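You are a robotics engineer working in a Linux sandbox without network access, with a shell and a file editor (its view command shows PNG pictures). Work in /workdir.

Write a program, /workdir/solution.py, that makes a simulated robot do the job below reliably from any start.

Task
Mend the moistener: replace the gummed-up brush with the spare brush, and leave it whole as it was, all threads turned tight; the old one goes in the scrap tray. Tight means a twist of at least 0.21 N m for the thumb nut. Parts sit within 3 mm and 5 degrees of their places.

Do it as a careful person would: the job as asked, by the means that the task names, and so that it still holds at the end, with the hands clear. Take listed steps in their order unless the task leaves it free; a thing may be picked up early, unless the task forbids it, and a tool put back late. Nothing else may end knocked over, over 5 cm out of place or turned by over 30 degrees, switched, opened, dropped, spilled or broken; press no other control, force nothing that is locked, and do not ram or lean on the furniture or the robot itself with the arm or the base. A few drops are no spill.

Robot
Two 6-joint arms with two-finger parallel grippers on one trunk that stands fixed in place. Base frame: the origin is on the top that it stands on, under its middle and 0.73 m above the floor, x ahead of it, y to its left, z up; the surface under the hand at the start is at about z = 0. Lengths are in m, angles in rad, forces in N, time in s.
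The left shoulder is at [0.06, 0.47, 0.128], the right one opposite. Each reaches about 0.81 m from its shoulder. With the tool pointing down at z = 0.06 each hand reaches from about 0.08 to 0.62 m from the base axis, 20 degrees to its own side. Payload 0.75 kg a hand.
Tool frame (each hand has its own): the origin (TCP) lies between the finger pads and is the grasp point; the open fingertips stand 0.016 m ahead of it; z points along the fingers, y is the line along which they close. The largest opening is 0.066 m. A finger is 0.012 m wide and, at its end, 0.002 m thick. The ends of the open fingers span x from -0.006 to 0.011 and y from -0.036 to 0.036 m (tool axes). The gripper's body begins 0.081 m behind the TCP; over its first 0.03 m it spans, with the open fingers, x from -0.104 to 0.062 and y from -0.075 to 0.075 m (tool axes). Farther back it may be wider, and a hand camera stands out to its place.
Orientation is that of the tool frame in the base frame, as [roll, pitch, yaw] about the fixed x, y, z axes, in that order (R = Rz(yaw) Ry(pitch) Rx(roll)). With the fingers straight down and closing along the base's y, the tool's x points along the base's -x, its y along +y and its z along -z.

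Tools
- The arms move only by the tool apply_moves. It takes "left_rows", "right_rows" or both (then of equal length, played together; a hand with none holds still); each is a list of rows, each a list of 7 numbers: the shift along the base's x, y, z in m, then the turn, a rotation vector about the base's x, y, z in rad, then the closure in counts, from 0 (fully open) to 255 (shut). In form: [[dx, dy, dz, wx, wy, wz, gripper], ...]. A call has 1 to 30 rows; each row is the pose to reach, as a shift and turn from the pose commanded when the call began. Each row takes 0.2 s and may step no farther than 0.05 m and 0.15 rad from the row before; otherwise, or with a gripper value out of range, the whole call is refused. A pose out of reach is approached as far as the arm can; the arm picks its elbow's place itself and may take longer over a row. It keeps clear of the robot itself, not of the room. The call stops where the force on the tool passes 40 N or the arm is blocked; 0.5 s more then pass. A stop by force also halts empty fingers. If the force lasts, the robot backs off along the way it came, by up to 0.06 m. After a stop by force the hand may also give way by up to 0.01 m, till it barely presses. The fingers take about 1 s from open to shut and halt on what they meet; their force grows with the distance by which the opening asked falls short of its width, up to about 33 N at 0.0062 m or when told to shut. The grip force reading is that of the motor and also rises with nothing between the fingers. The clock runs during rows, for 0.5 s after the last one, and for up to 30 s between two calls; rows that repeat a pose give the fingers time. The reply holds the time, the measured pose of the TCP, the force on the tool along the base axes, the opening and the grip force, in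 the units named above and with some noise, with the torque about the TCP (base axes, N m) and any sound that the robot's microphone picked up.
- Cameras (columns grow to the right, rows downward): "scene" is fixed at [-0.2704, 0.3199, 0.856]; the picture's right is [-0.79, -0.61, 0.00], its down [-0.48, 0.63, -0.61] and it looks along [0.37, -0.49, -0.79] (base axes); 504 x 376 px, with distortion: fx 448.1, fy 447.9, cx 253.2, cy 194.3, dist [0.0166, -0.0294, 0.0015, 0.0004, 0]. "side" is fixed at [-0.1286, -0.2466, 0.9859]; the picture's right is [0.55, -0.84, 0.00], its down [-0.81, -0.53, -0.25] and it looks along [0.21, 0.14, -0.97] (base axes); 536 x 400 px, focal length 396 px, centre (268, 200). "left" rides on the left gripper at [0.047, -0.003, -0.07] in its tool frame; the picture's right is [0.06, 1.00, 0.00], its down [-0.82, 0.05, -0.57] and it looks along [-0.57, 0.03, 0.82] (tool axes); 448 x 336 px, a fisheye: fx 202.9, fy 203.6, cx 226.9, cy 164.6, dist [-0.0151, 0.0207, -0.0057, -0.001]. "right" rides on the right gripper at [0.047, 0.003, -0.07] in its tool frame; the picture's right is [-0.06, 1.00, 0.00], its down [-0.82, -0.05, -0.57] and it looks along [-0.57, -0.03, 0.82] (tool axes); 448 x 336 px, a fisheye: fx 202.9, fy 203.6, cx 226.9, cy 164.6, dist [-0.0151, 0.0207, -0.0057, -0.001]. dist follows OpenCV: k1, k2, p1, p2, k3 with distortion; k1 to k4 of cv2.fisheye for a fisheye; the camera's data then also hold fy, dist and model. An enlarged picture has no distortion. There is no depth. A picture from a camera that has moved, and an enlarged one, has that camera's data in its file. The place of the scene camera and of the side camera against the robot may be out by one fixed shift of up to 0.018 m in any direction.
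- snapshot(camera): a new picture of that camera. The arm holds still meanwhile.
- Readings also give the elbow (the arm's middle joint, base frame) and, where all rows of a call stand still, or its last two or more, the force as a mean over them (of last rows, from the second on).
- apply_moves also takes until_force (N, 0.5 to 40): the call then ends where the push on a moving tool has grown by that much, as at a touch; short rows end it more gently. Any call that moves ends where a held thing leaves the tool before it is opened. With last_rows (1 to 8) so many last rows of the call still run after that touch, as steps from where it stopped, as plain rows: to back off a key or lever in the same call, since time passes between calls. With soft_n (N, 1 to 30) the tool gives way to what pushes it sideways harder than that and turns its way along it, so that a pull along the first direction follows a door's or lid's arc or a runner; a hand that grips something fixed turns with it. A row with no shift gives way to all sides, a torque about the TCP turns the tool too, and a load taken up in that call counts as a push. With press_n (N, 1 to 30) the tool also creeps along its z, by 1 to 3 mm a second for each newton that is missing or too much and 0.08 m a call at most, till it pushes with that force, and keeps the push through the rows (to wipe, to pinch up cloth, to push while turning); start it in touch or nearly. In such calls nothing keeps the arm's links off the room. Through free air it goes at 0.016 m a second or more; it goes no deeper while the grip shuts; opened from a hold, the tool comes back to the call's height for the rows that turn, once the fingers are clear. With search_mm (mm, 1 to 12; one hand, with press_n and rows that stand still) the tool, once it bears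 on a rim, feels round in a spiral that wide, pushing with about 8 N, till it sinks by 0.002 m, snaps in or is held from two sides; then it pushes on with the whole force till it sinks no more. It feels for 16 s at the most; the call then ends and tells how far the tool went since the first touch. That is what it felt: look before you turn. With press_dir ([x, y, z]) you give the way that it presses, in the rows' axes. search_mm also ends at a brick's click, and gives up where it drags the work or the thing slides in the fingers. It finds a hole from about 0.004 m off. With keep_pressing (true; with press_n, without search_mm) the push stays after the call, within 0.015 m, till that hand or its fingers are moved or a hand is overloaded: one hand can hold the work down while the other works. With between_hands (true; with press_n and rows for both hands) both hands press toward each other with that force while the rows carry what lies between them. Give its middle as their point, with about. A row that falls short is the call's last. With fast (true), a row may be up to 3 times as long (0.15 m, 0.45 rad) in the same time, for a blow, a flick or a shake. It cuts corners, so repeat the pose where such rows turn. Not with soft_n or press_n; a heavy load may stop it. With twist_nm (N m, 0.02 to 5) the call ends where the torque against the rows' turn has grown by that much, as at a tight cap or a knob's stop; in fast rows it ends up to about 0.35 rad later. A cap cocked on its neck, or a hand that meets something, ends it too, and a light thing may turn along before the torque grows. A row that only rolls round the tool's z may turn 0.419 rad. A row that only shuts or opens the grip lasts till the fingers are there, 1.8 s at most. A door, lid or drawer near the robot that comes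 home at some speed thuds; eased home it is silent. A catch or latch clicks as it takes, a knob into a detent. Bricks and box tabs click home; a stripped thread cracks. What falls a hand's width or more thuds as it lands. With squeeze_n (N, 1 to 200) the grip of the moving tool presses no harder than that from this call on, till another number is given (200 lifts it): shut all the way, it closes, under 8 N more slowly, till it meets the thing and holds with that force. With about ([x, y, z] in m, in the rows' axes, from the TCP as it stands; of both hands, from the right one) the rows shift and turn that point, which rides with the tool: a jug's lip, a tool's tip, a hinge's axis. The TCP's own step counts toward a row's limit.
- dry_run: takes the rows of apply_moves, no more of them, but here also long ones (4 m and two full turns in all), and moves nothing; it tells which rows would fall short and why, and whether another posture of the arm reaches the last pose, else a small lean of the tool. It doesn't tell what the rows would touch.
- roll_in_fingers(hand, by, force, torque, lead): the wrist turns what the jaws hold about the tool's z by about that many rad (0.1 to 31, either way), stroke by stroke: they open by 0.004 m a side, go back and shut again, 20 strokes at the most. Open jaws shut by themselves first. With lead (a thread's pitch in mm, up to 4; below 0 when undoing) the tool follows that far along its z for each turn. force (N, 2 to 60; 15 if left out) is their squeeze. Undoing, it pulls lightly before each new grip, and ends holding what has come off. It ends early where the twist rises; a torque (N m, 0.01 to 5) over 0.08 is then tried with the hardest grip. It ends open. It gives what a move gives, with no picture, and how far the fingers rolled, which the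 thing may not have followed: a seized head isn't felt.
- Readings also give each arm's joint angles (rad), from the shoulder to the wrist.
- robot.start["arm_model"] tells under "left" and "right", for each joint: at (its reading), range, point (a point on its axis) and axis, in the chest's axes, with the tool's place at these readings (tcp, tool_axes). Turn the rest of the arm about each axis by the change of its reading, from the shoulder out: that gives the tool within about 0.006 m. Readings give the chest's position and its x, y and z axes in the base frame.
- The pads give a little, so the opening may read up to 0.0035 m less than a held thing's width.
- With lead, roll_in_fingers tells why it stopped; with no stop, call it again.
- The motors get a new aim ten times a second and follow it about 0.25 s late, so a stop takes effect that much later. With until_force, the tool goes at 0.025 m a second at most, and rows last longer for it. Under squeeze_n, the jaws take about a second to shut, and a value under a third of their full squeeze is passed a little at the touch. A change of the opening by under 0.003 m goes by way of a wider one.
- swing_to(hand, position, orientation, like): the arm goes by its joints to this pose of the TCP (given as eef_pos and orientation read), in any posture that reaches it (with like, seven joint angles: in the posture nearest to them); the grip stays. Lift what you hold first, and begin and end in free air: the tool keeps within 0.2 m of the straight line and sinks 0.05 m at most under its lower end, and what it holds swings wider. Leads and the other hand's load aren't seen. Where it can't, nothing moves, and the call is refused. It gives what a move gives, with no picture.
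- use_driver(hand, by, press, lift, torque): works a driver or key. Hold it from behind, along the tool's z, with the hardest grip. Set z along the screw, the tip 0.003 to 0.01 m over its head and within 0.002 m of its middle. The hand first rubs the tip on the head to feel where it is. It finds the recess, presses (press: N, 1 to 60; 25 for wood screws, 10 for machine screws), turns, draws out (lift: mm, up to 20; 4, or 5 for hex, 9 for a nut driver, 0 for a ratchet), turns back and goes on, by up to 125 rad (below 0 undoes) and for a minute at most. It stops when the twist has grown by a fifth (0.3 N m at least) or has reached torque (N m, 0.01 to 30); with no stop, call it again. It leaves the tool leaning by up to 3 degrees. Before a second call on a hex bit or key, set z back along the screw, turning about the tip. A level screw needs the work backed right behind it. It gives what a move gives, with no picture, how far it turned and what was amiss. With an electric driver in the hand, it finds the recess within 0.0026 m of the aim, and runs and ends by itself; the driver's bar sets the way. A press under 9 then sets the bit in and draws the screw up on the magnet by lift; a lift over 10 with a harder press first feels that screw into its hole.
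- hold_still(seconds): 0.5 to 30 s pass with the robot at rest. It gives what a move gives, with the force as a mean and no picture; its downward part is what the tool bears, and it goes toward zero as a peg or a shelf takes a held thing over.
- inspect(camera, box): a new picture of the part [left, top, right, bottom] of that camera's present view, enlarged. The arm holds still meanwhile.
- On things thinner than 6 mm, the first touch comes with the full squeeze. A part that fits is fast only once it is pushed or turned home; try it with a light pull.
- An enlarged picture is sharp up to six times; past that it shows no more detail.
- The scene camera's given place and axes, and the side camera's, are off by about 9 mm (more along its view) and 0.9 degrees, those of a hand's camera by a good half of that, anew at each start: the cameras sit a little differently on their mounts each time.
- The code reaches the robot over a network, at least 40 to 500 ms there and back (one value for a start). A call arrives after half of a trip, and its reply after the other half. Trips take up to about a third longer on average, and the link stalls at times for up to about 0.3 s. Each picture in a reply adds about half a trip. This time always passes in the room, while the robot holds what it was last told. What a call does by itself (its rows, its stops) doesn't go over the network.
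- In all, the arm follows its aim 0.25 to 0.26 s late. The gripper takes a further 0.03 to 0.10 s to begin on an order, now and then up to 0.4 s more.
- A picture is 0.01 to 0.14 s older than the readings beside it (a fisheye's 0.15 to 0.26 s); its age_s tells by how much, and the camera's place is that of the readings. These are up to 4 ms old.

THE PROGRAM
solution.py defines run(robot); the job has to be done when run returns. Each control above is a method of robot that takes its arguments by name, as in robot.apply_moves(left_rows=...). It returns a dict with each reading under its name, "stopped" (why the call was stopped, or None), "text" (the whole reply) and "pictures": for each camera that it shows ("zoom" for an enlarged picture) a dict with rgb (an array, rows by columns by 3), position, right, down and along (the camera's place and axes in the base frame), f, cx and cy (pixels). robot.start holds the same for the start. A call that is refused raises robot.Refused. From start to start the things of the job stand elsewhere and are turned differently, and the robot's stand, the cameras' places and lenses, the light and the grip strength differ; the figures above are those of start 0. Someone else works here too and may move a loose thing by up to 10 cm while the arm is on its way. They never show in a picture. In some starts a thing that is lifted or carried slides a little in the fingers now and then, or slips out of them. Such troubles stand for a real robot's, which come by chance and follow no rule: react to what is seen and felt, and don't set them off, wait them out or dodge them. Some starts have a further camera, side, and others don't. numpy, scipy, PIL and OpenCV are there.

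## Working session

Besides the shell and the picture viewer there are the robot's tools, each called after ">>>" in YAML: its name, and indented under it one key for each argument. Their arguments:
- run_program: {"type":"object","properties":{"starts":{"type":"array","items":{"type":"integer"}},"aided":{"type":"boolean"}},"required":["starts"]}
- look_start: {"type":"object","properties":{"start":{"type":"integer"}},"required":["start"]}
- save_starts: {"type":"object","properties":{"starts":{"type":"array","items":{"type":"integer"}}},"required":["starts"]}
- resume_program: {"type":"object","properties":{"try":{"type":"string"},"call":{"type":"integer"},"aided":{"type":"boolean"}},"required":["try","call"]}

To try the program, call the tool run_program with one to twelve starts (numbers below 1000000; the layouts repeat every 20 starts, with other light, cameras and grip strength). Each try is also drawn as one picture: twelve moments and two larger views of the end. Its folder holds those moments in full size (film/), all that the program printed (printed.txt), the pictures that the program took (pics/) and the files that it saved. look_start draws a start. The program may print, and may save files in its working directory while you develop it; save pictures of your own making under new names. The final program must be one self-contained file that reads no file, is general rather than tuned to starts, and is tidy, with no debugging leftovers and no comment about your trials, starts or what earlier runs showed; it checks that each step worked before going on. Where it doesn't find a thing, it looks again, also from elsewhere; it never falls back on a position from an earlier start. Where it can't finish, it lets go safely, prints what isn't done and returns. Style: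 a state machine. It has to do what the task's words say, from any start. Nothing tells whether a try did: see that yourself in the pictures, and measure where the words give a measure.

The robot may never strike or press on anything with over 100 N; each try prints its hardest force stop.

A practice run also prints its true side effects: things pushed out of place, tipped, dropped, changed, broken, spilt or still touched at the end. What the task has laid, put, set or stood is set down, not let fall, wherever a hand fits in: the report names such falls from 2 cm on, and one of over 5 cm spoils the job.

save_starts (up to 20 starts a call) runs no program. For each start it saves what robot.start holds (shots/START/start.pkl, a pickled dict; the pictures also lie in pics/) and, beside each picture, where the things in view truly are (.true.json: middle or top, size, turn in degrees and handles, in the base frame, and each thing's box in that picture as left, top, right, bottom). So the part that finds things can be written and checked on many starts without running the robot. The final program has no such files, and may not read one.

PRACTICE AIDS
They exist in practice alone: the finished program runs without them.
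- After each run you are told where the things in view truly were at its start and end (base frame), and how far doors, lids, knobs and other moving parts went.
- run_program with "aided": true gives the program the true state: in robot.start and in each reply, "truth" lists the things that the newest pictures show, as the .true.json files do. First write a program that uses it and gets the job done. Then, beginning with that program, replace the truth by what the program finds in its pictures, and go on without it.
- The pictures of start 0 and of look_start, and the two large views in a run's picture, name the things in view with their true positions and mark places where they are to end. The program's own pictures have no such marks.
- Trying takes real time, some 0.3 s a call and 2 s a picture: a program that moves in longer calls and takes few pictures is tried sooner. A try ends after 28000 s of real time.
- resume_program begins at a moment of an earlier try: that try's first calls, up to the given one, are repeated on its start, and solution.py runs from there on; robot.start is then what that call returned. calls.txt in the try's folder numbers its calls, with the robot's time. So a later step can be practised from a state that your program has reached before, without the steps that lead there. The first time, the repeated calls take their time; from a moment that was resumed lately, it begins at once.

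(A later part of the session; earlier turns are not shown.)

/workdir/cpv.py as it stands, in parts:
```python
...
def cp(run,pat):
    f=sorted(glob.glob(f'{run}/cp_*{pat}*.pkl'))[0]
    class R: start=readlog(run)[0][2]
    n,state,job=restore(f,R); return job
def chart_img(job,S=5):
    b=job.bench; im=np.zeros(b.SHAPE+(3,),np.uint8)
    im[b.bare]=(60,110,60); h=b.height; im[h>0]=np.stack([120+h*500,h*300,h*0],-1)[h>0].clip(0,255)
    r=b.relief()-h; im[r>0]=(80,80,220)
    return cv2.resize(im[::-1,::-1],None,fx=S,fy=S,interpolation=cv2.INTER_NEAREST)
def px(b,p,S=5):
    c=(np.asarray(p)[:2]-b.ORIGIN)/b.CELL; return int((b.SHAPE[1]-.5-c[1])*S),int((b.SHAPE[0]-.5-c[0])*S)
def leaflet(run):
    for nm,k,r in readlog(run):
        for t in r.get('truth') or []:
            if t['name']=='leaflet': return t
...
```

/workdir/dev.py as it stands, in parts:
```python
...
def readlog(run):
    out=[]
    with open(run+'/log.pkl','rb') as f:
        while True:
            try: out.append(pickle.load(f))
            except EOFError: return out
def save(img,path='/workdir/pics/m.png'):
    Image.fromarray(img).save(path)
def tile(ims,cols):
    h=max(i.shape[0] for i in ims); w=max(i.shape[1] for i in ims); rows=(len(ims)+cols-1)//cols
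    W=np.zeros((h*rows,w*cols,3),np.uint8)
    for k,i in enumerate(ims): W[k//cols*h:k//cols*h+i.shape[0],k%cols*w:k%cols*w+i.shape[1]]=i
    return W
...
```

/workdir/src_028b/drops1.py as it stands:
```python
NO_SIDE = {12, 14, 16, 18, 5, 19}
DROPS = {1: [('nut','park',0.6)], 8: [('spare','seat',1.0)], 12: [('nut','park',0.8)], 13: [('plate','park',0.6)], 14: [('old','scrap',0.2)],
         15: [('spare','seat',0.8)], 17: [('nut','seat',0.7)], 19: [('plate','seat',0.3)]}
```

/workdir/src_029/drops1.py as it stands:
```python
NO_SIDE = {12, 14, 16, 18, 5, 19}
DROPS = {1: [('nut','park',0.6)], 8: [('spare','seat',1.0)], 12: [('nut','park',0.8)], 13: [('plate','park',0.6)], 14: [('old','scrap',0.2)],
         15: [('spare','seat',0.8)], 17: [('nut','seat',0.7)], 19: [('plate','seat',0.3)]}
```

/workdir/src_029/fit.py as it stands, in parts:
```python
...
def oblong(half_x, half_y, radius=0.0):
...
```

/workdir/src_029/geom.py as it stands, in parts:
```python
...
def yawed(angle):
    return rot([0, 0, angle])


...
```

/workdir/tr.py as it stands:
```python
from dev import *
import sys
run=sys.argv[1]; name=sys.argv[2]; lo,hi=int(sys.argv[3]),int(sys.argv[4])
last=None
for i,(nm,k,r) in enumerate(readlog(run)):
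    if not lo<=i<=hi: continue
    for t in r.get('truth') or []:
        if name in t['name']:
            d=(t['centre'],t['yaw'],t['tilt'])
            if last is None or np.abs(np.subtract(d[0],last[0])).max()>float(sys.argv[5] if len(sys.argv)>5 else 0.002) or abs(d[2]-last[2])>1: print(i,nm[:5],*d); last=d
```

```bash
cd /workdir && sed -n 1450,1832p solution.py
```

```text
        thing.put(pose)
        arm.load_width, self.stranded, self.daring = 0.0, None, 0
        arm.grip(width)
        arm.line(backed(arm.pose, 0.045), 0.012)

    def let_down(self, thing):
        """Lower a held thing on whatever lies below it, and leave it there."""
        thing.host.feel(raised(thing.host.pose, -thing.lowest(thing.pose) - 0.02))
        self.let_go(thing)
        thing.lose()

    def set_down(self, thing, place):
        """Lay a held thing at a place, and see that it stays there."""
        arm = thing.host
        self.cross(arm, raised(place, 0.022) @ inv(thing.place))
        self.sight_held(thing)
        left = arm.feel(raised(place, -0.02) @ inv(thing.place)) - 0.02
        self.let_go(thing)
        if left > 0.012:
            thing.lose()
        else:
            self.sight(arm, thing)


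# ---------------------------------------------------------------- the job

class Job(Worker):
    """The state machine. Each state is a method that returns the name of the next one."""
    STROKE = np.radians(300)
    TIGHT, FIRM = 0.35, 0.5                     # twists at the wrist: safely over the 0.21 N m asked, and the aim
    NUDGES = 0.0012 * np.array([[0, 0], [0, 0], [1, 0], [-1, 0], [0, 1], [0, -1],
                                [1.5, 1.5], [-1.5, -1.5], [1.5, -1.5], [-1.5, 1.5]])
    TRIES = 12

    def __init__(self, robot):
        super().__init__(robot)
        self.subject, self.gummed, self.sights, self.tight = None, None, [], False
        self.suspect = None                                    # a seated part that may be what keeps the next one out
        self.visits = Counter()

    def run(self, state='survey'):
        while state:
            try:
                state = getattr(self, state)()
            except Dropped:
                print(f'The {self.held().name} slipped from the fingers.')
                self.held().lose()
                state = 'plan'
            except Exception as reason:
                print(f'Setback in {state}: {reason}.')
                state = 'finish' if state == 'plan' else 'plan'

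    def left_to_do(self):
        bench = self.bench
        steps = [(bench.old.host is bench.tray, 'the gummed-up brush is not in the scrap tray'),
                 (bench.spare.host is bench.tub, 'the spare brush is not in the moistener'),
                 (bench.plate.host is bench.tub, 'the keeper plate is not on'),
                 (self.tight, 'the thumb nut is not tight')]
        return [words for done, words in steps if not done]

    def next_step(self):
        """The state that is due, and the thing that it deals with."""
        bench, held = self.bench, self.held()
        tub, nut, plate, old, spare = bench.tub, bench.nut, bench.plate, bench.old, bench.spare
        if not self.sights:
            return 'survey', None
        if tub.pose is not None and old.seat is None:
            return 'sweep', None
        for thing in [tub, bench.tray] + bench.parts:
            if thing.pose is None:
                return 'search', thing.root
        if held:
            return 'scrap' if held is old else 'park', held
        for thing in bench.parts:
            if ((thing is not old and bench.in_the_way(thing))
                    or (thing is self.stranded and thing.root not in (tub, bench.tray))):
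                return 'park', thing
        if old.host is not bench.tray or spare.host is not tub:
            if nut.host is tub:
                return 'undo_nut', nut
            if plate.host is tub:
                return 'park', plate
            return ('seat', spare) if old.host is bench.tray else ('scrap', old)
        for thing in (plate, nut):
            if thing.host is not tub:
                return 'seat', thing
        return ('finish', None) if self.tight else ('tighten', nut)

    def plan(self):
        """Choose the next step from how things stand, unless it has been tried too often."""
        if self.suspect and not self.held():
            self.suspect.lose()
            self.suspect = None
        step = state, self.subject = self.next_step()
        self.visits[step] += 1
        return state if self.visits[step] <= self.TRIES else 'finish'

    def survey(self):
        """Open the hands, find their cameras' places, and take a first look at the bench."""
        for arm in self.arms:
            self.rest(arm)
            arm.grip(OPENING)
            clear = arm.calibrate() >= 0.72 or any(arm.calibrate() >= 0.72 for _ in self.lookouts(arm))
            if not clear and arm.mount_merit < GOOD_FIT:
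                raise Setback(f'the {arm.name} camera does not show the fingertips')
            self.rest(arm)
        self.sights = list(self.fixed_sights())
        self.bench.chart(self.sights)
        return 'plan'

    def search(self):
        """Look for a thing from one place after another."""
        bench, thing, tried = self.bench, self.subject, []
        solids = thing.solids + [solid for other in bench.group(thing)[1:]
                                 for solid in placed(other.solids, other.place)]
        reachable = lambda place: -0.05 < place[0] < 0.6 and abs(place[1]) < 0.62
        for sight in self.sights_for(thing):
            for rough, merit, _ in self.candidates(thing, solids, sight, reachable)[:4]:
                middle = apply(rough, thing.middle)
                if merit > 0.2 and all(np.linalg.norm(middle - other) > 0.05 for other in tried):
                    tried.append(middle)
                    if self.confirm(thing, solids, rough):
                        return 'plan'
        if thing is bench.stand and thing.last_seen is not None:
            bench.spare.put(None)
        raise Setback(f'the {thing.name} is not to be seen')

    def confirm(self, thing, solids, rough):
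        """Look closely where a thing seems to be, and take it as found if it is there."""
        bench, middle = self.bench, apply(rough, thing.middle)
        aspect = thing.aspect + (self.visits['search', thing] - 1) * np.pi / 2
        arm = self.hover(middle, 0.11, heading_of(rough) + aspect)
        if not arm:
            return False
        if thing in bench.parts and bench.gap(middle[None], [bench.tub]) < 0.05:
            self.sight_moistener(arm, middle)
        whole, fingers = arm.snapshot(), [arm.fingers()]
        near = lambda place: np.linalg.norm(place[:2] - middle[:2]) < 0.12
        looseness = 0.08 if thing is bench.tub else 0.03
        found = self.candidates(thing, solids, (whole, fingers), near, looseness)[:4]
        if not found:
            return False
        extent = 1.2 * corners(solids) - 0.2 * thing.middle
        views = [whole, arm.zoom(whole, apply(inv(arm.camera) @ found[0][0], extent))]
        if thing in bench.parts:
            found += self.candidates(thing, solids, (views[1], fingers), near)[:4]
        scene, fits = fingers + bench.scene(arm.camera), []
        for (start, merit, loose), reaches in product(found, [(4, 3, 2), (10, 7, 4, 3, 2)]):
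            pose, agreement = refine(views, solids + thing.trim, inv(arm.camera) @ start, scene,
                                     [0.01] * 3 + [loose, loose, 0.1], reaches, pivot=thing.middle)
            sunk = 0.0 if thing is bench.tub else bench.overlap(thing, arm.camera @ pose)
            fits.append((agreement + 0.5 * (merit - 0.6 * loose) - 15 * sunk, agreement - 8 * sunk, arm.camera @ pose))
        _, agreement, pose = max(fits, key=lambda fit: fit[0])
        if agreement < GOOD_FIT:
            return False
        thing.put(pose)
        if thing is bench.tub:
            self.anchor(arm, heading_of(rough), views[1])
        elif thing in bench.parts:
            bench.sort_in(thing)
        elif thing.last_seen is None:
            self.sights.append((whole, fingers))
        if thing.last_seen is None:
            bench.chart(self.sights)
        return True

    def anchor(self, arm, heading, view):
        """Level the moistener's pose, by which the arms are set from now on, and tell its darkest brush."""
        bench, seen = self.bench, self.bench.tub.pose
        tops = apply_all(np.array([inv(arm.camera) @ brush.pose for brush in bench.brushes]),
                         np.linspace([0, -0.025, 0.069], [0, 0.025, 0.069], 15))
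        self.gummed = bench.brushes[np.median(view.sample(view.log, view.project(tops)).mean(-1), 0).argmin()]
        self.gummed.solids = GUMMED_BRUSH
        level = frame(rotation=yawed(heading))
        bench.tub.put(frame([*(arm.pose[:3, 3] + apply(level, -apply(inv(seen), arm.pose[:3, 3])))[:2], 0.0]) @ level)
        arm.correct(bench.tub.pose @ inv(seen) @ arm.camera)

    def sweep(self):
        """Set both arms by the moistener, and map the bench from their cameras."""
        bench, sights = self.bench, []
        middle = apply(bench.tub.pose, bench.tub.middle)
        for arm in sorted(self.arms, key=lambda arm: arm in self.resting):
            if (self.hover(middle, 0.11, heading_of(bench.tub.pose), [arm])
                    and not self.sight_moistener(arm, middle, 0.03, 0.035)):
                raise Setback('the moistener does not look as it should')
            sights += [(arm.snapshot(), [arm.fingers()]), *self.lookouts(arm)]
        bench.old.put(self.gummed.pose, bench.tub)
        bench.old.seat = bench.spare.seat = self.gummed.place
        self.gummed.put(None)
        self.sights = sights
        bench.chart(sights)
        return 'plan'

    def park(self):
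        """Lay a part on the bare bench: upright and facing as on its seat, or else so that it can be righted next."""
        thing, places = self.subject, []
        for rest, yaw in product(thing.rests if tilt(thing.pose) > 0.2 else thing.rests[:1], circle(8)):
            for pose, cost in self.bench.spots(thing, self.bench.tub.pose[:3, :3] @ yaw @ rest):
                extra = 2.0 + self.righting(thing, pose) if tilt(rest) else 0.15 * abs(heading_of(yaw))
                places.append((pose, cost + extra))
        arm, hold, place = self.choose(thing, places)
        self.take(arm, thing, hold)
        self.set_down(thing, place)
        if tilt(place) > 0.1 and thing.pose is not None:
            thing.lose()
        return 'plan'

    def scrap(self):
        """Set the gummed-up brush down in the scrap tray."""
        old, tray = self.bench.old, self.bench.tray
        places = [(tray.pose @ old.resting(yaw @ rest, (0, 0, FLOOR_Z)), 0.2 * abs(yaw[1, 0]) + 0.3 * tilt(rest))
                  for rest in old.rests + [rest.T for rest in old.rests[1:]] for yaw in circle(4)]
        arm, hold, place = self.choose(old, places)
        place = inv(tray.pose) @ place
        self.take(arm, old, hold)
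        self.cross(arm, raised(tray.pose @ place, 0.055) @ inv(old.place))
        self.sight(arm, tray, 0.025)
        self.set_down(old, tray.pose @ place)
        if old.pose is not None:
            self.bench.sort_in(old)
        return 'plan'

    def seat(self):
        """Fetch a part and fit it into the moistener, having first looked at its seat with the empty hand."""
        thing, bench = self.subject, self.bench
        arm, hold, place = self.choose(thing, [(bench.tub.pose @ thing.seat @ twin, 0.0) for twin in thing.twins])
        self.cross(arm, raised(place, 0.055) @ hold.pose)
        arm.grip(OPENING)
        if not self.sight_moistener(arm, place[:3, 3], span=0.025):
            raise Setback('the moistener does not look as it should')
        self.take(arm, thing, hold)
        self.cross(arm, raised(place, thing.levels[0]) @ inv(thing.place))
        if not any(self.insert(thing, frame([*nudge, 0]) @ place) for nudge in self.NUDGES):
            self.suspect = {bench.plate: bench.spare, bench.nut: bench.plate}.get(thing)
            raise Setback(f'the {thing.name} does not go in')
        self.let_go(thing)
        thing.put(place)
        self.review(arm, thing)
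        return 'plan'

    def insert(self, thing, place):
        """Lower a held part on its seat, looking again on the way. If it catches, draw it back and return False."""
        arm = thing.host
        hand = lambda level: raised(place, level) @ inv(thing.place)
        for level in thing.levels:
            if arm.feel(hand(level)) > 0.004:
                break
            self.sight_moistener(arm, place[:3, 3], 0.005, detail=0.015 if thing is self.bench.nut else 0.0)
            self.sight_held(thing)
            arm.settle(hand(level - 0.002), (0.0007, 0.003, 0.012), thing.place[:3, 3], 4)
        else:
            arm.feel(hand(-0.008))
        self.sight_held(thing)
        miss = thing.pose[:3, 3] - place[:3, 3]
        if np.linalg.norm(miss[:2]) < 0.0045 and miss[2] < 0.0065:
            return True
        arm.line(raised(arm.pose, 0.012), 0.004)
        arm.line(hand(thing.levels[0] + 0.012), 0.008)
        return False

    def review(self, arm, thing):
        """See whether a part that has been let go sits on its seat."""
        middle = apply(thing.pose, thing.middle)
        self.sight_moistener(arm, middle, 0.005)
        change = self.measure(arm, [thing], frame(middle, thing.pose[:3, :3]), [0.004] * 3 + [0.1, 0.03, 0.03],
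                              stray=[0, 0.012, 0.012, 0.4, 0, 0])
        if change is None:
            return thing.lose()
        thing.put(change @ thing.pose)
        self.bench.sort_in(thing)

    def stroke_start(self, arm, height, sense):
        """The pose over the stud from which the wrist can roll a whole stroke; sense is 1 to undo and -1 to tighten."""
        hand = frame(apply(self.bench.tub.pose, [0, STUD_Y, height]), pointing_down(0.0))
        joints = arm.posture(hand)
        if joints is None:
            raise Setback(f'the stud is out of reach of the {arm.name} hand')
        return hand @ frame(rotation=yawed(sense * self.STROKE / 2 - joints[5]))

    def come_to_nut(self, sense):
        """Bring the hand that suits best over the thumb nut, ready for a stroke; returns its arm."""
        top = apply(self.bench.nut.pose, [0, 0, 0.02])
        arm = min(self.arms, key=lambda arm: self.strain(arm, hand_pose(top, 0.0)) - arm.side * top[1])
        self.cross(arm, self.stroke_start(arm, 0.13, sense))
        arm.grip(0.045)
        self.sight(arm, self.bench.nut, 0.025)
        arm.line(self.stroke_start(arm, 0.105, sense), 0.012)
        self.sight_moistener(arm, top, 0.005, detail=0.02)
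        return arm

    def grip_nut(self, arm, sense, squeeze):
        """Take the nut anew, with the wrist turned back for a whole stroke."""
        if arm.width < 0.035:
            arm.grip(0.04)
            if arm.roll(arm.joints[5] - sense * self.STROKE / 2)['stopped']:
                self.leave_nut(arm)
                raise Setback('the open fingers met the thumb nut')
        arm.settle(self.stroke_start(arm, self.bench.nut.place[2, 3] + 0.032, sense), (0.001, 0.0015, 0.015), tries=4)
        arm.grip(0.0, squeeze_n=squeeze)
        self.check_nut(arm)

    def check_nut(self, arm):
        """Unless the fingers are right across the nut, take the hand away and have the nut sought anew."""
        if abs(arm.width - NUT_HOLDS[0].width) > 0.0035:
            self.leave_nut(arm)
            self.bench.nut.lose()
            raise Setback('the fingers are off the thumb nut')

    def stroke(self, arm, sense, squeeze, **options):
        """Turn the nut by a stroke and note how far it has gone; returns whether the stroke was stopped."""
        self.grip_nut(arm, sense, squeeze)
        nut, before = self.bench.nut, arm.joints[5]
        stopped = arm.roll(sense * self.STROKE, push=True, **options)['stopped']
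        rise = LEAD * (before - arm.joints[5]) / (2 * np.pi)
        nut.place[2, 3] = np.clip(nut.place[2, 3] + rise, NUT_Z, NUT_Z + THREAD)
        self.check_nut(arm)
        return bool(stopped)

    def twist_home(self, arm):
        """Turn the nut on in small steps, with the hardest grip, until it is firm; returns the twist reached."""
        self.grip_nut(arm, -1, 200)
        reached = 0.0
        for _ in range(40):
            before = arm.twist
            if arm.roll(-0.04, push=True)['stopped']:
                break
            self.check_nut(arm)
            reached = max(reached, (before + arm.twist) / 2)
            if reached > self.FIRM:
                break
        return reached

    def leave_nut(self, arm):
        arm.grip(0.045)
        arm.line(raised(arm.pose, 0.035), 0.012)

    def undo_nut(self):
        """Turn the nut back, stroke by stroke, until it can be lifted off its stud."""
        nut, tub = self.bench.nut, self.bench.tub
        self.tight = False
        arm = self.come_to_nut(1)
        for _ in range(14):
            if self.stroke(arm, 1, 200):
                break
            if nut.place[2, 3] >= NUT_Z + THREAD:
                place = nut.place
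                nut.host, nut.place = arm, frame([0, 0, arm.pose[2, 3] - place[2, 3]], pointing_down(0.0))
                arm.load_width = arm.width
                if self.lift(nut):
                    return 'plan'
                nut.host, nut.place, arm.load_width = tub, place, 0.0
        self.leave_nut(arm)
        raise Setback('the thumb nut does not come off')

    def tighten(self):
        """Run the nut down with a moderate grip until it bears, then twist it home with the hardest one."""
        nut = self.bench.nut
        arm = self.come_to_nut(-1)
        bears = any(self.stroke(arm, -1, 18, rise=-0.002, twist_nm=0.12) for _ in range(11))
        twist = self.twist_home(arm) if bears and nut.place[2, 3] < NUT_Z + 0.003 else 0.0
        self.leave_nut(arm)
        change = self.measure(arm, [nut], frame(apply(nut.pose, nut.middle)), [0.001, 0.001, 0.004] + [0.01] * 3,
                              stray=[0, 0, 0.009, 0, 0, 0])
        if change is not None:
            nut.place[2, 3] = np.clip((change @ nut.pose)[2, 3], NUT_Z, NUT_Z + THREAD)
        self.tight = twist > self.TIGHT and nut.place[2, 3] < NUT_Z + 0.004
        if not self.tight and (not bears or self.visits['tighten', nut] % 3 == 0):
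            return 'undo_nut'
        return 'plan'

    def finish(self):
        """Leave nothing in the hands, take them out of the way and tell what is not done."""
        steps = [lambda: self.let_down(self.held())] if self.held() else []
        for step in steps + [lambda arm=arm: self.rest(arm) for arm in self.arms]:
            try:
                step()
            except Exception as reason:
                print(f'Setback in finish: {reason}.')
        print('Not done: ' + '; '.join(self.left_to_do()) + '.' if self.left_to_do() else 'The moistener is mended.')


def run(robot):
    Job(robot).run()
```

```bash
cd /workdir && python3 tr.py runs/034_start120 leaflet 0 600; sed -n 416,432p runs/034_start120/calls.txt | cut -c1-260
```

```text
0 start [0.461, -0.028, 0.133] -70.0 0
424 apply [0.509, -0.099, 0.133] -75.0 0
425 apply [0.51, -0.101, 0.133] -75.0 0
426 apply [0.511, -0.107, 0.133] -75.0 0
428 apply [0.512, -0.104, 0.133] -73.0 0
429 apply [0.508, -0.098, 0.133] -72.0 0
416 604.9 s apply_moves
417 606.2 s apply_moves
418 607.5 s apply_moves
419 614.1 s apply_moves
420 615.5 s apply_moves
421 615.6 s snapshot
422 631.0 s apply_moves
423 631.9 s apply_moves
424 635.1 s apply_moves
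425 636.3 s apply_moves
426 637.8 s apply_moves
427 637.9 s snapshot
428 644.9 s apply_moves
429 652.1 s apply_moves
430 655.8 s apply_moves
431 656.7 s apply_moves
432 657.6 s apply_moves
```

```bash
cd /workdir && cat jt.py; cat vm.py; cat cs.py; python3 - <<'E'
from dev import *
L=readlog('runs/034_start120')
for i in range(414,434):
    nm,k,r=L[i]
    print(i,nm,[k_ for k_ in k], r.get('left_eef_pos'), r.get('left_orientation'), r.get('left_force'), r.get('left_elbow'), r.get('stopped'))
for t in L[0][2]['truth']: print(t)
E
```

```text
import sys,numpy as np
from dev import readlog
L=readlog(sys.argv[1]); name=sys.argv[2]
for i in range(int(sys.argv[3]),int(sys.argv[4])):
    x=L[i]; r=x[2]
    if x[0]=='snapshot':
        t=[t for t in r['truth'] if t['name'].startswith(name)]
        if t: print(i,'   truth',t[0]['centre'],t[0]['yaw'],t[0]['tilt'])
    if x[0]!='apply_moves': continue
    a='right' if 'right_rows' in x[1] else 'left'
    odd=[l[60:150] for l in r['text'].split('\n') if 'short' in l]
    print(i,len(x[1][a+'_rows']),np.round(r[a+'_eef_pos'],3),np.round(r[a+'_joint angles'],2)[[0,1,3,4,5,6]],np.round(r[a+'_force'],0),r['stopped'] or '',odd or '')
from cal import *
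import dev
def meas(run):
    out=[]
    with open(run+'/meas.pkl','rb') as f:
        while True:
            try: out.append(pickle.load(f))
            except EOFError: return out
def unpack(p): return [Solid(*np.split(c.astype(float),2),list(MATERIALS)[m],t) for c,m,t in p]
_R={}
def views_of(run,m):
    R=_R.setdefault(run,None) or Fake(run,0); _R[run]=R
    R.n=m['n']-m['nviews']; w=View(R.snapshot()['pictures'][m['arm']],m['camera'])
    return [w]+[View(R.inspect()['pictures']['zoom'],m['camera'],w) for _ in range(m['nviews']-1)]
def show(run,m,S=1.15):
    sol=unpack(m['solids']); sc=[(unpack(s),p) for s,p in m['scene']]; ims=[]
    for v in views_of(run,m)[:2]:
        im=overlay(v,sol,m['prior'],sc,S,(255,0,255)); im=overlay(v,sol,m['pose'],sc,S,im=im)
        cv2.putText(im,'%s %d %.2f'%(run[-8:],m['n'],m['agreement']),(5,15),0,0.5,(255,255,0)); ims.append(im)
    return ims
if __name__=='__main__':
    run=sys.argv[1]; M={m['n']:m for m in meas(run)}
    ims=[i for n in sys.argv[2:] for i in show(run,M[int(n)],1.5)]
    save(tile(ims,2))
import sys,glob,os,cv2,numpy as np
run,lo,hi,pat=sys.argv[1],int(sys.argv[2]),int(sys.argv[3]),sys.argv[4]
calls=[l.split() for l in open(run+'/calls.txt')]
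shots=[(int(c[0]),c[1]) for c in calls if len(c)>3 and c[3] in('snapshot','inspect')]
files=sorted((f for f in glob.glob(run+'/pics/*.png') if not os.path.basename(f).startswith('000')),key=lambda f:int(os.path.basename(f).split('_')[0]))
W=int(sys.argv[5]) if len(sys.argv)>5 else 224; H=W*3//4; ims=[]
for (n,t),f in zip(shots,files):
    if lo<=n<=hi and any(p in os.path.basename(f) for p in pat.split(',')):
        im=cv2.imread(f); s=min(W/im.shape[1],H/im.shape[0]); im=cv2.resize(im,None,fx=s,fy=s,interpolation=cv2.INTER_AREA)
        c=np.zeros((H,W,3),np.uint8); c[:min(H,im.shape[0]),:min(W,im.shape[1])]=im[:H,:W]
        cv2.putText(c,'%d %ss'%(n,t),(2,12),0,0.45,(0,255,255)); ims.append(c)
k=1568//W; print(len(ims)); ims+=[ims[0]*0]*(-len(ims)%k)
cv2.imwrite('pics/m.png',np.vstack([np.hstack(ims[i:i+k]) for i in range(0,len(ims),k)]))
414 apply_moves ['right_rows'] [0.2431, 0.3524, 0.2461] [-3.042, 0.07, 2.548] [0.0, 0.1, 0.1] [-0.023, 0.5145, 0.42] None
415 apply_moves ['right_rows'] [0.2431, 0.3524, 0.2461] [-3.042, 0.07, 2.548] [0.0, -0.6, 0.0] [-0.023, 0.5145, 0.42] None
416 apply_moves ['right_rows'] [0.2431, 0.3524, 0.2461] [-3.042, 0.07, 2.548] [0.6, 0.3, 0.3] [-0.023, 0.5145, 0.42] None
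417 apply_moves ['right_rows'] [0.2431, 0.3524, 0.2461] [-3.042, 0.07, 2.548] [0.2, 0.5, 0.5] [-0.023, 0.5145, 0.42] None
418 apply_moves ['right_rows'] [0.2431, 0.3524, 0.2461] [-3.042, 0.07, 2.548] [0.4, 0.7, -0.6] [-0.023, 0.5145, 0.42] None
419 apply_moves ['right_rows'] [0.2431, 0.3524, 0.2461] [-3.042, 0.07, 2.548] [1.3, -0.1, 0.3] [-0.023, 0.5145, 0.42] None
420 apply_moves ['right_rows'] [0.2431, 0.3524, 0.2461] [-3.042, 0.07, 2.548] [-0.4, 0.1, 0.0] [-0.023, 0.5145, 0.42] None
421 snapshot ['camera'] None None None None None
422 apply_moves ['right_rows'] [0.2431, 0.3524, 0.2461] [-3.042, 0.07, 2.548] [0.9, -0.5, 1.1] [-0.023, 0.5145, 0.42] None
423 apply_moves ['right_rows'] [0.2431, 0.3524, 0.2461] [-3.042, 0.07, 2.548] [-0.6, 0.2, 1.0] [-0.023, 0.5145, 0.42] None
424 apply_moves ['left_rows'] [0.4705, 0.1407, 0.1633] [-3.032, 0.082, 2.396] [-17.4, 16.0, 14.6] [0.2318, 0.3472, 0.3471] None
425 apply_moves ['left_rows'] [0.4728, 0.1388, 0.163] [-3.032, 0.084, 2.393] [-23.1, 22.0, 21.6] [0.2365, 0.3441, 0.3451] None
426 apply_moves ['left_rows'] [0.4767, 0.141, 0.1586] [-3.045, 0.082, 2.388] [-12.6, 14.8, 22.1] [0.2382, 0.3422, 0.3434] None
427 snapshot ['camera'] None None None None None
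428 apply_moves ['left_rows'] [0.4739, 0.1448, 0.1628] [-3.044, 0.093, 2.407] [-14.5, 10.3, -5.2] [0.2301, 0.346, 0.3503] stopped in row 2 (left hand): the force on the tool passed its limit at 40 N (the readings are from after the stop); the commanded pose is now the measured one
429 apply_moves ['left_rows'] [0.2434, 0.3469, 0.2411] [-3.035, 0.066, 2.546] [6.7, -5.0, 5.5] [-0.0178, 0.5127, 0.4206] None
430 apply_moves ['right_rows'] [0.2422, 0.3492, 0.2407] [-3.034, 0.061, 2.546] [5.2, -3.7, 3.3] [-0.0217, 0.5125, 0.4215] None
431 apply_moves ['right_rows'] [0.2421, 0.3492, 0.2407] [-3.034, 0.061, 2.546] [4.4, -2.9, 2.4] [-0.0217, 0.5125, 0.4215] None
432 apply_moves ['right_rows'] [0.242, 0.3493, 0.2406] [-3.034, 0.061, 2.546] [5.0, -2.8, 2.7] [-0.0217, 0.5125, 0.4215] None
433 snapshot ['camera'] None None None None None
{'name': 'clean brush', 'centre': [0.158, -0.05, 0.044], 'size': [0.072, 0.016, 0.072], 'yaw': -90.0, 'tilt': 0, 'foot_top_z': [0.008, 0.08]}
{'name': 'spare brush', 'centre': [0.062, -0.277, 0.042], 'size': [0.072, 0.016, 0.072], 'yaw': -77.0, 'tilt': 0, 'foot_top_z': [0.006, 0.078]}
{'name': 'clean brush', 'centre': [0.222, -0.05, 0.044], 'size': [0.072, 0.016, 0.072], 'yaw': -90.0, 'tilt': 0, 'foot_top_z': [0.008, 0.08]}
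{'name': 'keeper plate', 'centre': [0.19, -0.05, 0.056], 'size': [0.184, 0.1, 0.036], 'yaw': -90.0, 'tilt': 0, 'foot_top_z': [0.038, 0.074]}
{'name': 'thumb nut', 'centre': [0.19, -0.126, 0.055], 'size': [0.028, 0.028, 0.025], 'yaw': -90.0, 'tilt': 0, 'foot_top_z': [0.042, 0.067]}
{'name': 'gummed-up brush', 'centre': [0.19, -0.05, 0.044], 'size': [0.072, 0.016, 0.072], 'yaw': -90.0, 'tilt': 0, 'foot_top_z': [0.008, 0.08]}
{'name': 'wet scrap', 'top': [0.18, 0.19, 0.004], 'size': [0.144, 0.114], 'yaw': -90.0}
{'name': 'leaflet', 'centre': [0.461, -0.028, 0.133], 'size': [0.42, 0.193, 0.265], 'yaw': -70.0, 'tilt': 0, 'foot_top_z': [0.0, 0.265]}
{'name': 'scrap tray', 'centre': [0.18, 0.19, 0.02], 'size': [0.15, 0.12, 0.04], 'yaw': -90.0, 'tilt': 0, 'foot_top_z': [0.0, 0.04]}
{'name': 'brush stand', 'centre': [0.062, -0.277, 0.01], 'size': [0.1, 0.052, 0.02], 'yaw': -77.0, 'tilt': 0, 'foot_top_z': [0.0, 0.02]}
```

View /workdir/runs/034_start120/film.png

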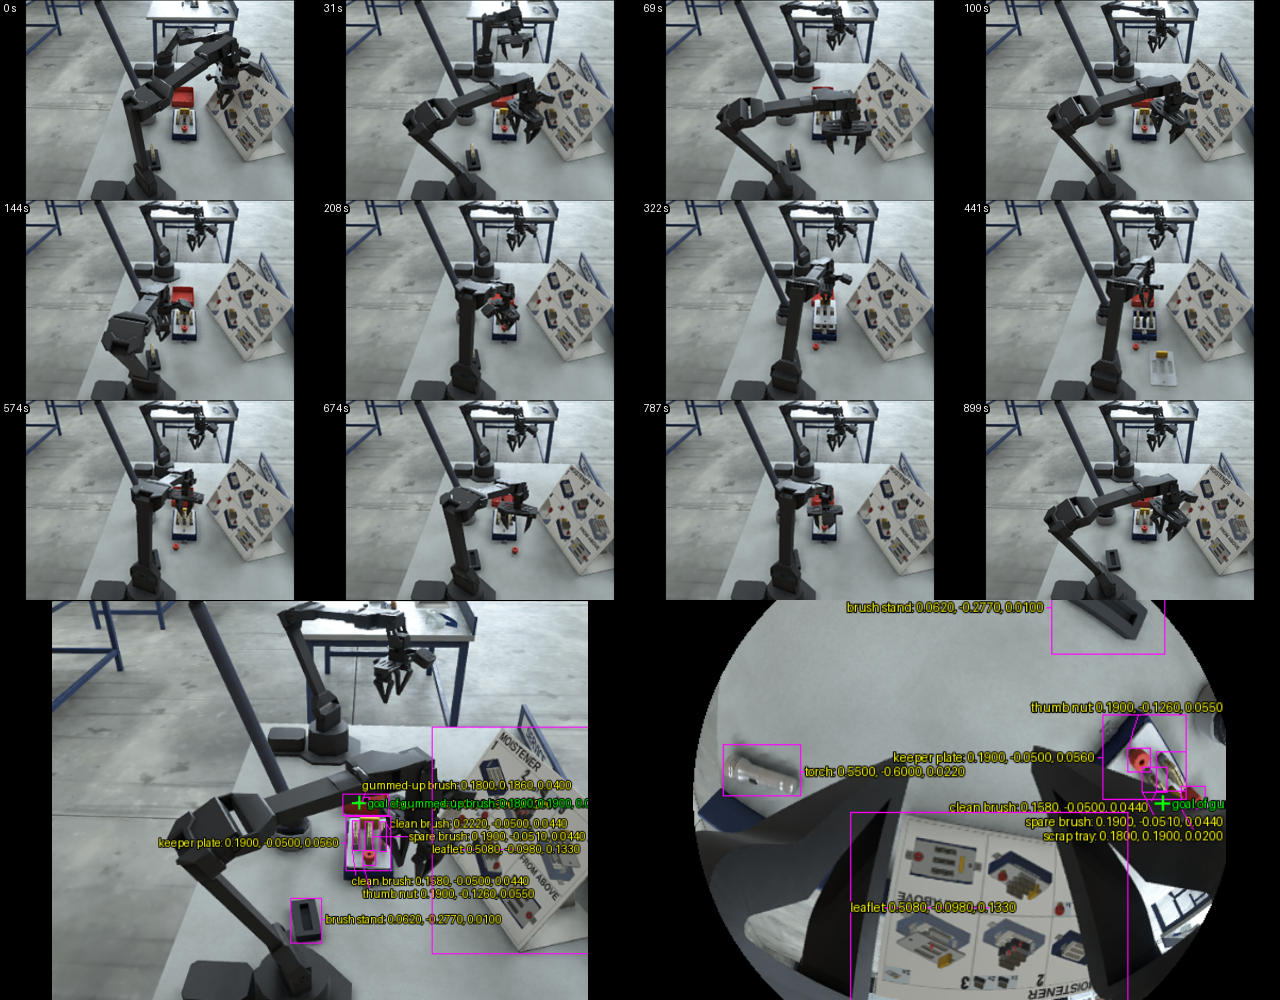

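```bash
cd /workdir && cat mk.sh mkclean.sh; ls src *.py; cat dev.py | head -80; cat smoke.py
```

```text
#!/bin/bash
cd /workdir; cat src/geom.py src/vision.py src/fit.py src/models.py src/find.py src/world.py src/arm.py src/job.py src/devlog.py "$@" > solution.py; python3 -m py_compile solution.py; python3 -m pyflakes solution.py 2>/dev/null; date
#!/bin/bash
cd /workdir; cat src/head.py src/geom.py src/vision.py src/fit.py src/models.py src/find.py src/world.py src/arm.py src/job.py | grep -v '# DEV' | python3 -c "
import sys,re
s=sys.stdin.read()
s=re.sub(r'\n+(# -{20,})', r'\n\n\n\1', s)
open('solution.py','w').write(s)"
python3 -m py_compile solution.py; wc solution.py; date
an1.py
an2.py
an3.py
an4.py
cal.py
col.py
common.py
cpv.py
cs.py
dev.py
devrun.py
devrun_draft.py
dims.py
dims2.py
ed.py
el.py
ev.py
exp1.py
exp10.py
exp2.py
exp3.py
exp4.py
exp5.py
exp6.py
exp7.py
exp8.py
exp9.py
fing.py
fing2.py
hb.py
hb2.py
hb3.py
hb4.py
hv.py
jt.py
kf.py
mont.py
ms.py
mv.py
mz.py
ny.py
r1.py
r2.py
reach.py
rect.py
replay.py
showlog.py
sl.py
smoke.py
solution.py
solution_029.py
t1.py
t10.py
t11.py
t12.py
t13.py
t2.py
t3.py
t4.py
t5.py
t6.py
t7.py
t8.py
t9.py
tb.py
tb2.py
th.py
thunt.py
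tools_list.py
tr.py
vm.py

src:
arm.py
brk.py
devlog.py
drops1.py
find.py
fit.py
geom.py
head.py
inject.py
job.py
job_draft.py
models.py
vision.py
world.py
import json,pickle,glob,os,sys,time
from PIL import Image
def load_src(*names):
    code=''.join(open(f'/workdir/src/{n}.py').read() for n in names)
    open('/tmp/_dev_src.py','w').write(code)
    exec(compile(code,'/tmp/_dev_src.py','exec'),globals())
def pic(path):
    d=json.load(open(path[:-4]+'.json')); d['rgb']=np.array(Image.open(path).convert('RGB')); return d
def readlog(run):
    out=[]
    with open(run+'/log.pkl','rb') as f:
        while True:
            try: out.append(pickle.load(f))
            except EOFError: return out
def save(img,path='/workdir/pics/m.png'):
    Image.fromarray(img).save(path)
def tile(ims,cols):
    h=max(i.shape[0] for i in ims); w=max(i.shape[1] for i in ims); rows=(len(ims)+cols-1)//cols
    W=np.zeros((h*rows,w*cols,3),np.uint8)
    for k,i in enumerate(ims): W[k//cols*h:k//cols*h+i.shape[0],k%cols*w:k%cols*w+i.shape[1]]=i
    return W
def grid(rgb,S=2,step=20,gamma=0.7):
    im=cv2.resize((255*(rgb/255.)**gamma).astype(np.uint8),None,fx=S,fy=S,interpolation=cv2.INTER_CUBIC)
    for x in range(0,rgb.shape[1],step):
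        cv2.putText(im,str(x),(int((x+.5)*S)+2,10),0,0.35,(0,255,0))
        for y in range(0,rgb.shape[0],step): cv2.circle(im,(int((x+.5)*S),int((y+.5)*S)),1,(0,255,0),-1)
    for y in range(0,rgb.shape[0],step): cv2.putText(im,str(y),(0,int((y+.5)*S)),0,0.35,(0,255,0))
    return im
import numpy as np, cv2
np.set_printoptions(precision=4,suppress=True,linewidth=200)
# replays the pictures of an earlier run into solution.py until its calls differ in kind
import sys,os,runpy,pickle,glob,numpy as np
from PIL import Image
sys.path.insert(0,'/workdir')
from dev import readlog
run=os.path.abspath(sys.argv[1]); L=readlog(run)
files=sorted((f for f in glob.glob(run+'/pics/*.png') if not os.path.basename(f).startswith('000')),key=lambda f:int(os.path.basename(f).split('_')[0]))
files=dict(zip([i for i,x in enumerate(L) if x[0] in('snapshot','inspect')],files))
class Done(BaseException): pass
class R:
    start=L[0][2]; n=0
    class Refused(Exception): pass
    def __getattr__(s,name):
        def call(**k):
            j=R.n+1
            if name=='apply_moves' and L[j][0]!=name: return L[max(i for i in range(j) if L[i][0]==name)][2]
            while L[j][0]!=name or (name!='apply_moves' and L[j][1]['camera']!=k['camera']): j+=1
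            R.n=j; r=L[j][2]
            if j>int(sys.argv[2]): raise Done()
            if j in files:
                for c in r['pictures']: r['pictures'][c]['rgb']=np.array(Image.open(files[j]).convert('RGB'))
            return r
        return call
os.makedirs('/tmp/smoke',exist_ok=True); os.chdir('/tmp/smoke')
G=runpy.run_path('/workdir/solution.py'); G['Arm'].miss=lambda *a:(0,0,0)
try: G['run'](R())
except Done: print('ok to',R.n)
```

```bash
cd /workdir && cat src/devlog.py; cat cpv.py; cat src/inject.py src/drops1.py; grep -n "DEV" src/*.py | head -40
```

```text
import pickle, time, os
np.set_printoptions(precision=4, suppress=True, linewidth=220)
DEV = dict(f=None, t0=time.time(), robot=None)
INJECT = {}
class Logged:
    def __init__(s, robot):
        s._r = robot; s.start = robot.start; s.Refused = robot.Refused; s.n = 0
        s._f = open('log.pkl', 'wb'); s.note('start', {}, robot.start); s.truth = {}
    def note(s, name, k, r):
        r = dict(r)
        if s.n and r.get('pictures'):
            r['pictures'] = {c: {a: b for a, b in p.items() if a != 'rgb'} for c, p in r['pictures'].items()}
        pickle.dump((name, k, r), s._f); s._f.flush()
    def __getattr__(s, name):
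        def call(**k):
            r = getattr(s._r, name)(**k); s.n += 1; s.note(name, k, r)
            if name == 'snapshot': s.truth = {t['name']: t for t in r.get('truth') or []}
            return r
        return call
def fmt(x):
    if isinstance(x, np.ndarray): return str(x.round(1 if np.abs(x).max() > 1 else 3))
    if isinstance(x, float): return '%.3g' % x
    return str(x)
def trace(*a):
    if DEV['f'] is None: DEV['f'] = open('trace.txt', 'w')
    print(DEV['robot'].n if DEV['robot'] else '', ' '.join(fmt(x) for x in a), file=DEV['f'], flush=True)
def record(job, arm, things, views, solids, prior, pose, scene, doubt, span, agreement):
    t = job.robot.truth.get(things[0].name)
    if t and span == -1: trace('     truth', t.get('centre'), t.get('yaw'), t.get('tilt'))
    pack = lambda solids: [(s.corners.astype(np.float32), s.material, s.trust) for s in solids]
    with open('meas.pkl', 'ab') as f:
        pickle.dump(dict(n=job.robot.n, state=DEV.get('state'), arm=arm.name, camera=arm.camera, things=[t.name for t in things], held=things[0].host is arm, nviews=len(views),
                         solids=pack(solids), prior=prior, pose=pose, scene=[(pack(s), p) for s, p in scene], doubt=doubt, span=span, agreement=agreement), f)
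def freeze(x, memo):
    if isinstance(x, Logged): return ('@robot',)
    if isinstance(x, Hold): return ('@hold', list(x))
    if isinstance(x, Counter): return ('@counter', [(freeze(k, memo), v) for k, v in x.items()])
    if type(x).__name__ in globals() and hasattr(x, '__dict__') and isinstance(globals()[type(x).__name__], type) and type(x).__module__ == Logged.__module__:
        if id(x) in memo: return ('@ref', id(x))
        memo.add(id(x))
        return ('@obj', type(x).__name__, id(x), {k: freeze(v, memo) for k, v in x.__dict__.items() if k not in ('log', 'sights', 'holds', 'fly', 'trace')})
    if isinstance(x, dict): return {k: freeze(v, memo) for k, v in x.items() if k != 'pictures'}
    if isinstance(x, list): return [freeze(v, memo) for v in x]
    if isinstance(x, tuple): return ('@tuple', [freeze(v, memo) for v in x])
    return x
def thaw(x, robot, memo):
    if isinstance(x, tuple):
        if x[0] == '@robot': return robot
        if x[0] == '@hold': return Hold(*x[1])
        if x[0] == '@counter': return Counter({thaw(k, robot, memo): v for k, v in x[1]})
        if x[0] == '@ref': return memo[x[1]]
        if x[0] == '@tuple': return tuple(thaw(v, robot, memo) for v in x[1])
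        o = memo[x[2]] = object.__new__(globals()[x[1]])
        o.__dict__.update({k: thaw(v, robot, memo) for k, v in x[3].items()}); return o
    if isinstance(x, dict): return {k: thaw(v, robot, memo) for k, v in x.items()}
    if isinstance(x, list): return [thaw(v, robot, memo) for v in x]
    return x
def checkpoint(job, state):
    if state == 'plan': return
    DEV['state'] = state
    name = state + ('_' + job.subject.name.split()[-1 if job.subject.name[:2] not in ('sp', 'gu') else 0] if job.subject else '')
    pickle.dump((job.robot.n, state, freeze(job, set())), open('cp_%04d_%s.pkl' % (job.robot.n, name), 'wb'))
    trace('==', name, 'real %d' % (time.time() - DEV['t0']), 'cpu %d' % time.process_time())
def restore(path, robot):
    n, state, things = pickle.load(open(path, 'rb'))
    job, fresh = thaw(things, robot, {}), Bench()
    for a, b in zip(job.bench.things, fresh.things): a.holds, a.levels, a.rests, a.aspect = b.holds, b.levels, b.rests, b.aspect
    for a in job.arms: a.__dict__.setdefault('shift', np.zeros(3))
    job.sights = [None]; job.__dict__.setdefault('stranded', None)
    return n, state, job
def dev_run(robot):
    robot = DEV['robot'] = Logged(robot)
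    if RESUME:
        robot.n, state, job = restore(RESUME, robot)
        robot.start = dict(robot.start, pictures={'scene': None, 'side': None})
    else:
        job, state = Job(robot), 'survey'
    dev_hook(job)
    job.run(state)
    print('calls', robot.n, 'real %d' % (time.time() - DEV['t0']), {(k[0], k[1].name if k[1] else ''): v for k, v in job.visits.items() if v > 1})
def dev_hook(job): pass
RESUME = None
from dev import *
load_src('geom','vision','fit','models','find','world','arm','job','devlog')
from dev import *
import dev
dev.trace=lambda *a:print(' '.join(fmt(x) for x in a))
def cp(run,pat):
    f=sorted(glob.glob(f'{run}/cp_*{pat}*.pkl'))[0]
    class R: start=readlog(run)[0][2]
    n,state,job=restore(f,R); return job
def chart_img(job,S=5):
    b=job.bench; im=np.zeros(b.SHAPE+(3,),np.uint8)
    im[b.bare]=(60,110,60); h=b.height; im[h>0]=np.stack([120+h*500,h*300,h*0],-1)[h>0].clip(0,255)
    r=b.relief()-h; im[r>0]=(80,80,220)
    return cv2.resize(im[::-1,::-1],None,fx=S,fy=S,interpolation=cv2.INTER_NEAREST)
def px(b,p,S=5):
    c=(np.asarray(p)[:2]-b.ORIGIN)/b.CELL; return int((b.SHAPE[1]-.5-c[1])*S),int((b.SHAPE[0]-.5-c[0])*S)
def leaflet(run):
    for nm,k,r in readlog(run):
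        for t in r.get('truth') or []:
            if t['name']=='leaflet': return t
if __name__=='__main__':
    ims=[]
    for run in sys.argv[1:]:
        job=cp(run,'seat_plate'); im=chart_img(job); t=leaflet(run); print(t)
        o=oblong(t['size'][0]/2,t['size'][1]/2)@yawed(np.radians(t['yaw']))[:2,:2].T+t['centre'][:2]
        cv2.polylines(im,[np.array([px(job.bench,p) for p in o])],True,(255,255,255))
        ims.append(im)
    save(tile(ims,2))

LAYOUTS = {0: [0.062, -0.277], 1: [0.299, -0.267], 2: [0.358, -0.159], 3: [0.296, -0.219], 4: [0.192, -0.26], 5: [0.203, -0.16], 6: [0.192, -0.208], 7: [0.17, -0.204], 8: [0.143, -0.182], 9: [0.057, -0.248], 10: [0.186, -0.348], 11: [0.414, -0.087], 12: [0.128, -0.17], 13: [0.328, -0.235], 14: [0.144, -0.13], 15: [0.105, -0.088], 16: [0.353, -0.229], 17: [0.308, -0.21], 18: [0.294, -0.211], 19: [0.288, -0.233]}
def dev_hook(job):
    spare = [t['centre'][:2] for t in job.robot.start['truth'] if t['name'] == 'spare brush'][0]
    layout = min(LAYOUTS, key=lambda s: np.linalg.norm(np.subtract(LAYOUTS[s], spare)))
    todo = list(DROPS.get(layout, ()))
    if layout in NO_SIDE: job.robot.start = dict(job.robot.start, pictures={k: v for k, v in job.robot.start['pictures'].items() if k != 'side'})
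    fly = job.fly
    def flying(arm, goal):
        thing = job.held()
        if not (todo and thing and thing.host is arm and thing is getattr(job.bench, todo[0][0]) and DEV['state'] == todo[0][1]):
            return fly(arm, goal)
        what = todo.pop(0)
        def tracing(poses, **k):
            if sys._getframe(1).f_code.co_name != 'fly':
                return Arm.trace(arm, poses, **k)
            del arm.trace
            n = int(round(what[2] * len(poses)))
            if n: arm.trace(poses[:n], **k)
            print('INJECT', what, 'at call', job.robot.n, arm.pose[:3, 3].round(3)); trace('INJECT', what)
            wide = int(255 * (1 - (arm.width + 0.008) / OPENING))
            job.robot.apply_moves(**{arm.name + '_rows': [[0] * 6 + [wide]]})
            return arm.play([np.zeros(6)])
        arm.trace = tracing
        return fly(arm, goal)
    job.fly = flying
import sys
NO_SIDE = False
NO_SIDE = {12, 16, 0}
DROPS = {12: [('nut','seat',0.9)], 13: [('nut','park',0.3)], 14: [('nut','seat',0.5)], 17: [('nut','park',0.5)], 0: [('nut','seat',1.0)], 1: [('nut','seat',0.3)],
         15: [('plate','seat',0.7)], 19: [('spare','seat',0.3)], 2: [('old','scrap',0.6)]}
src/arm.py:176:            trace('feel', left * 1000, aim * 1000, (apply(self.pose, PAD) - apply(goal, PAD) + left * way) * 1000, self.force, stopped or '')  # DEV
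src/arm.py:214:        trace('calibrate', self.name, agreement, difference(pose, given) * 1000, merit)  # DEV
src/devlog.py:4:DEV = dict(f=None, t0=time.time(), robot=None)
src/devlog.py:26:    if DEV['f'] is None: DEV['f'] = open('trace.txt', 'w')
src/devlog.py:27:    print(DEV['robot'].n if DEV['robot'] else '', ' '.join(fmt(x) for x in a), file=DEV['f'], flush=True)
src/devlog.py:33:        pickle.dump(dict(n=job.robot.n, state=DEV.get('state'), arm=arm.name, camera=arm.camera, things=[t.name for t in things], held=things[0].host is arm, nviews=len(views),
src/devlog.py:61:    DEV['state'] = state
src/devlog.py:64:    trace('==', name, 'real %d' % (time.time() - DEV['t0']), 'cpu %d' % time.process_time())
src/devlog.py:73:    robot = DEV['robot'] = Logged(robot)
src/devlog.py:81:    print('calls', robot.n, 'real %d' % (time.time() - DEV['t0']), {(k[0], k[1].name if k[1] else ''): v for k, v in job.visits.items() if v > 1})
src/inject.py:11:        if not (todo and thing and thing.host is arm and thing is getattr(job.bench, todo[0][0]) and DEV['state'] == todo[0][1]):
src/job.py:42:        trace('saw', things[0].name, agreement, (inv(prior) @ pose)[:3, 3] * 1000, rotvec(inv(prior) @ pose) * 1000)  # DEV
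src/job.py:43:        record(self, arm, things, views, solids, prior, pose, scene, doubt, span, agreement)  # DEV
src/job.py:251:        trace('chose', thing.name, arm.name, key[2], bound, place[:3, 3], heading_of(place), tilt(place))  # DEV
src/job.py:290:        trace('took', thing.name, arm.width, miss[:3, 3] * 1000, rotvec(miss) * 1000)  # DEV
src/job.py:328:        trace('set down', left * 1000)  # DEV
src/job.py:354:            checkpoint(self, state)  # DEV
src/job.py:363:                if not isinstance(reason, Setback): import traceback; traceback.print_exc()  # DEV
src/job.py:433:                trace('candidate', thing.name, merit, middle, heading_of(rough), tilt(rough))  # DEV
src/job.py:468:        trace('confirm', thing.name, agreement, apply(pose, thing.middle), heading_of(pose), tilt(pose), [(round(f[0], 2), round(tilt(f[2]), 2)) for f in fits])  # DEV
src/job.py:469:        record(self, arm, [thing], views, solids, inv(arm.camera) @ rough, inv(arm.camera) @ pose, scene, None, -1, agreement)  # DEV
src/job.py:570:        trace('inserted', difference(thing.pose, place) * 1000)  # DEV
src/job.py:633:        trace('stroke', before - arm.joints[5], arm.width, nut.place[2, 3] * 1000, stopped or '')  # DEV
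src/job.py:647:            trace('twist', arm.twist, reached)  # DEV
src/job.py:702:    return dev_run(robot)  # DEV
src/job_draft.py:64:        print('   saw', things[0].name, '%.2f' % agreement, (difference(arm.camera @ pose @ frame(pivot), guess @ frame(pivot)) * 1000).round(1))  # DEV
src/job_draft.py:105:        print('   chose', arm.name, round(cost, 2), hold[:3, 0].round(2))  # DEV
src/job_draft.py:126:            print('      lower %.1f' % (now * 1000), ((apply(arm.pose, point) - apply(goal, point))[:2] * 1000).round(1), arm.force, arm.reply['stopped'] or '')  # DEV
src/job_draft.py:163:        print('   grabbed', thing.name, arm.width)  # DEV
src/job_draft.py:191:        T = {t['name']: t for c in self.robot.start['pictures'] for t in self.robot.snapshot(camera=c)['truth']}  # DEV
src/job_draft.py:192:        at = lambda name, z: frame([*T[name]['centre'][:2], z], yawed(np.radians(T[name]['yaw'] + 90)))  # DEV
src/job_draft.py:193:        self.tub.pose, self.tray.pose = at('keeper plate', 0), at('scrap tray', 0)  # DEV
src/job_draft.py:194:        self.spare.pose, self.stand.pose = at('spare brush', STAND_Z), at('spare brush', 0)  # DEV
src/job_draft.py:257:        spot = frame([0.33, 0.48, 0] if arm is self.left else [0.42, -0.5, 0])  # DEV
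src/job_draft.py:299:            0 and print('      truth', level, [(t['centre'], t['yaw'], t['tilt']) for t in self.robot.snapshot(camera=arm.name)['truth'] if t['name'] == thing.name], (self.where(thing) @ frame([0, 0, 0.036 if thing is self.spare else 0.018 if thing is self.plate else 0.0125]))[:3, 3])  # DEV
```

```bash
cd /workdir && cat > cpv2.py <<'E'
from cpv import *
ims=[]
for run in sys.argv[1:]:
    job=cp(run,'seat_plate'); b=job.bench; im=chart_img(job,4); t=leaflet(run)
    edge=(b.nearness>0)&~ndimage.binary_erosion(b.nearness>0)
    e=cv2.resize(edge[::-1,::-1].astype(np.uint8),None,fx=4,fy=4,interpolation=cv2.INTER_NEAREST)>0
    im[e]=(0,255,255)
    if t:
        o=oblong(t['size'][0]/2,t['size'][1]/2)@yawed(np.radians(t['yaw']))[:2,:2].T+t['centre'][:2]
        cv2.polylines(im,[np.array([px(b,p,4) for p in o])],True,(255,255,255))
    cv2.putText(im,run[-3:],(5,15),0,0.5,(255,255,255))
    ims.append(im[40:,40:-40])
save(tile(ims,3))
E
python3 cpv2.py runs/034_start1*
```

```text
(no output)
```

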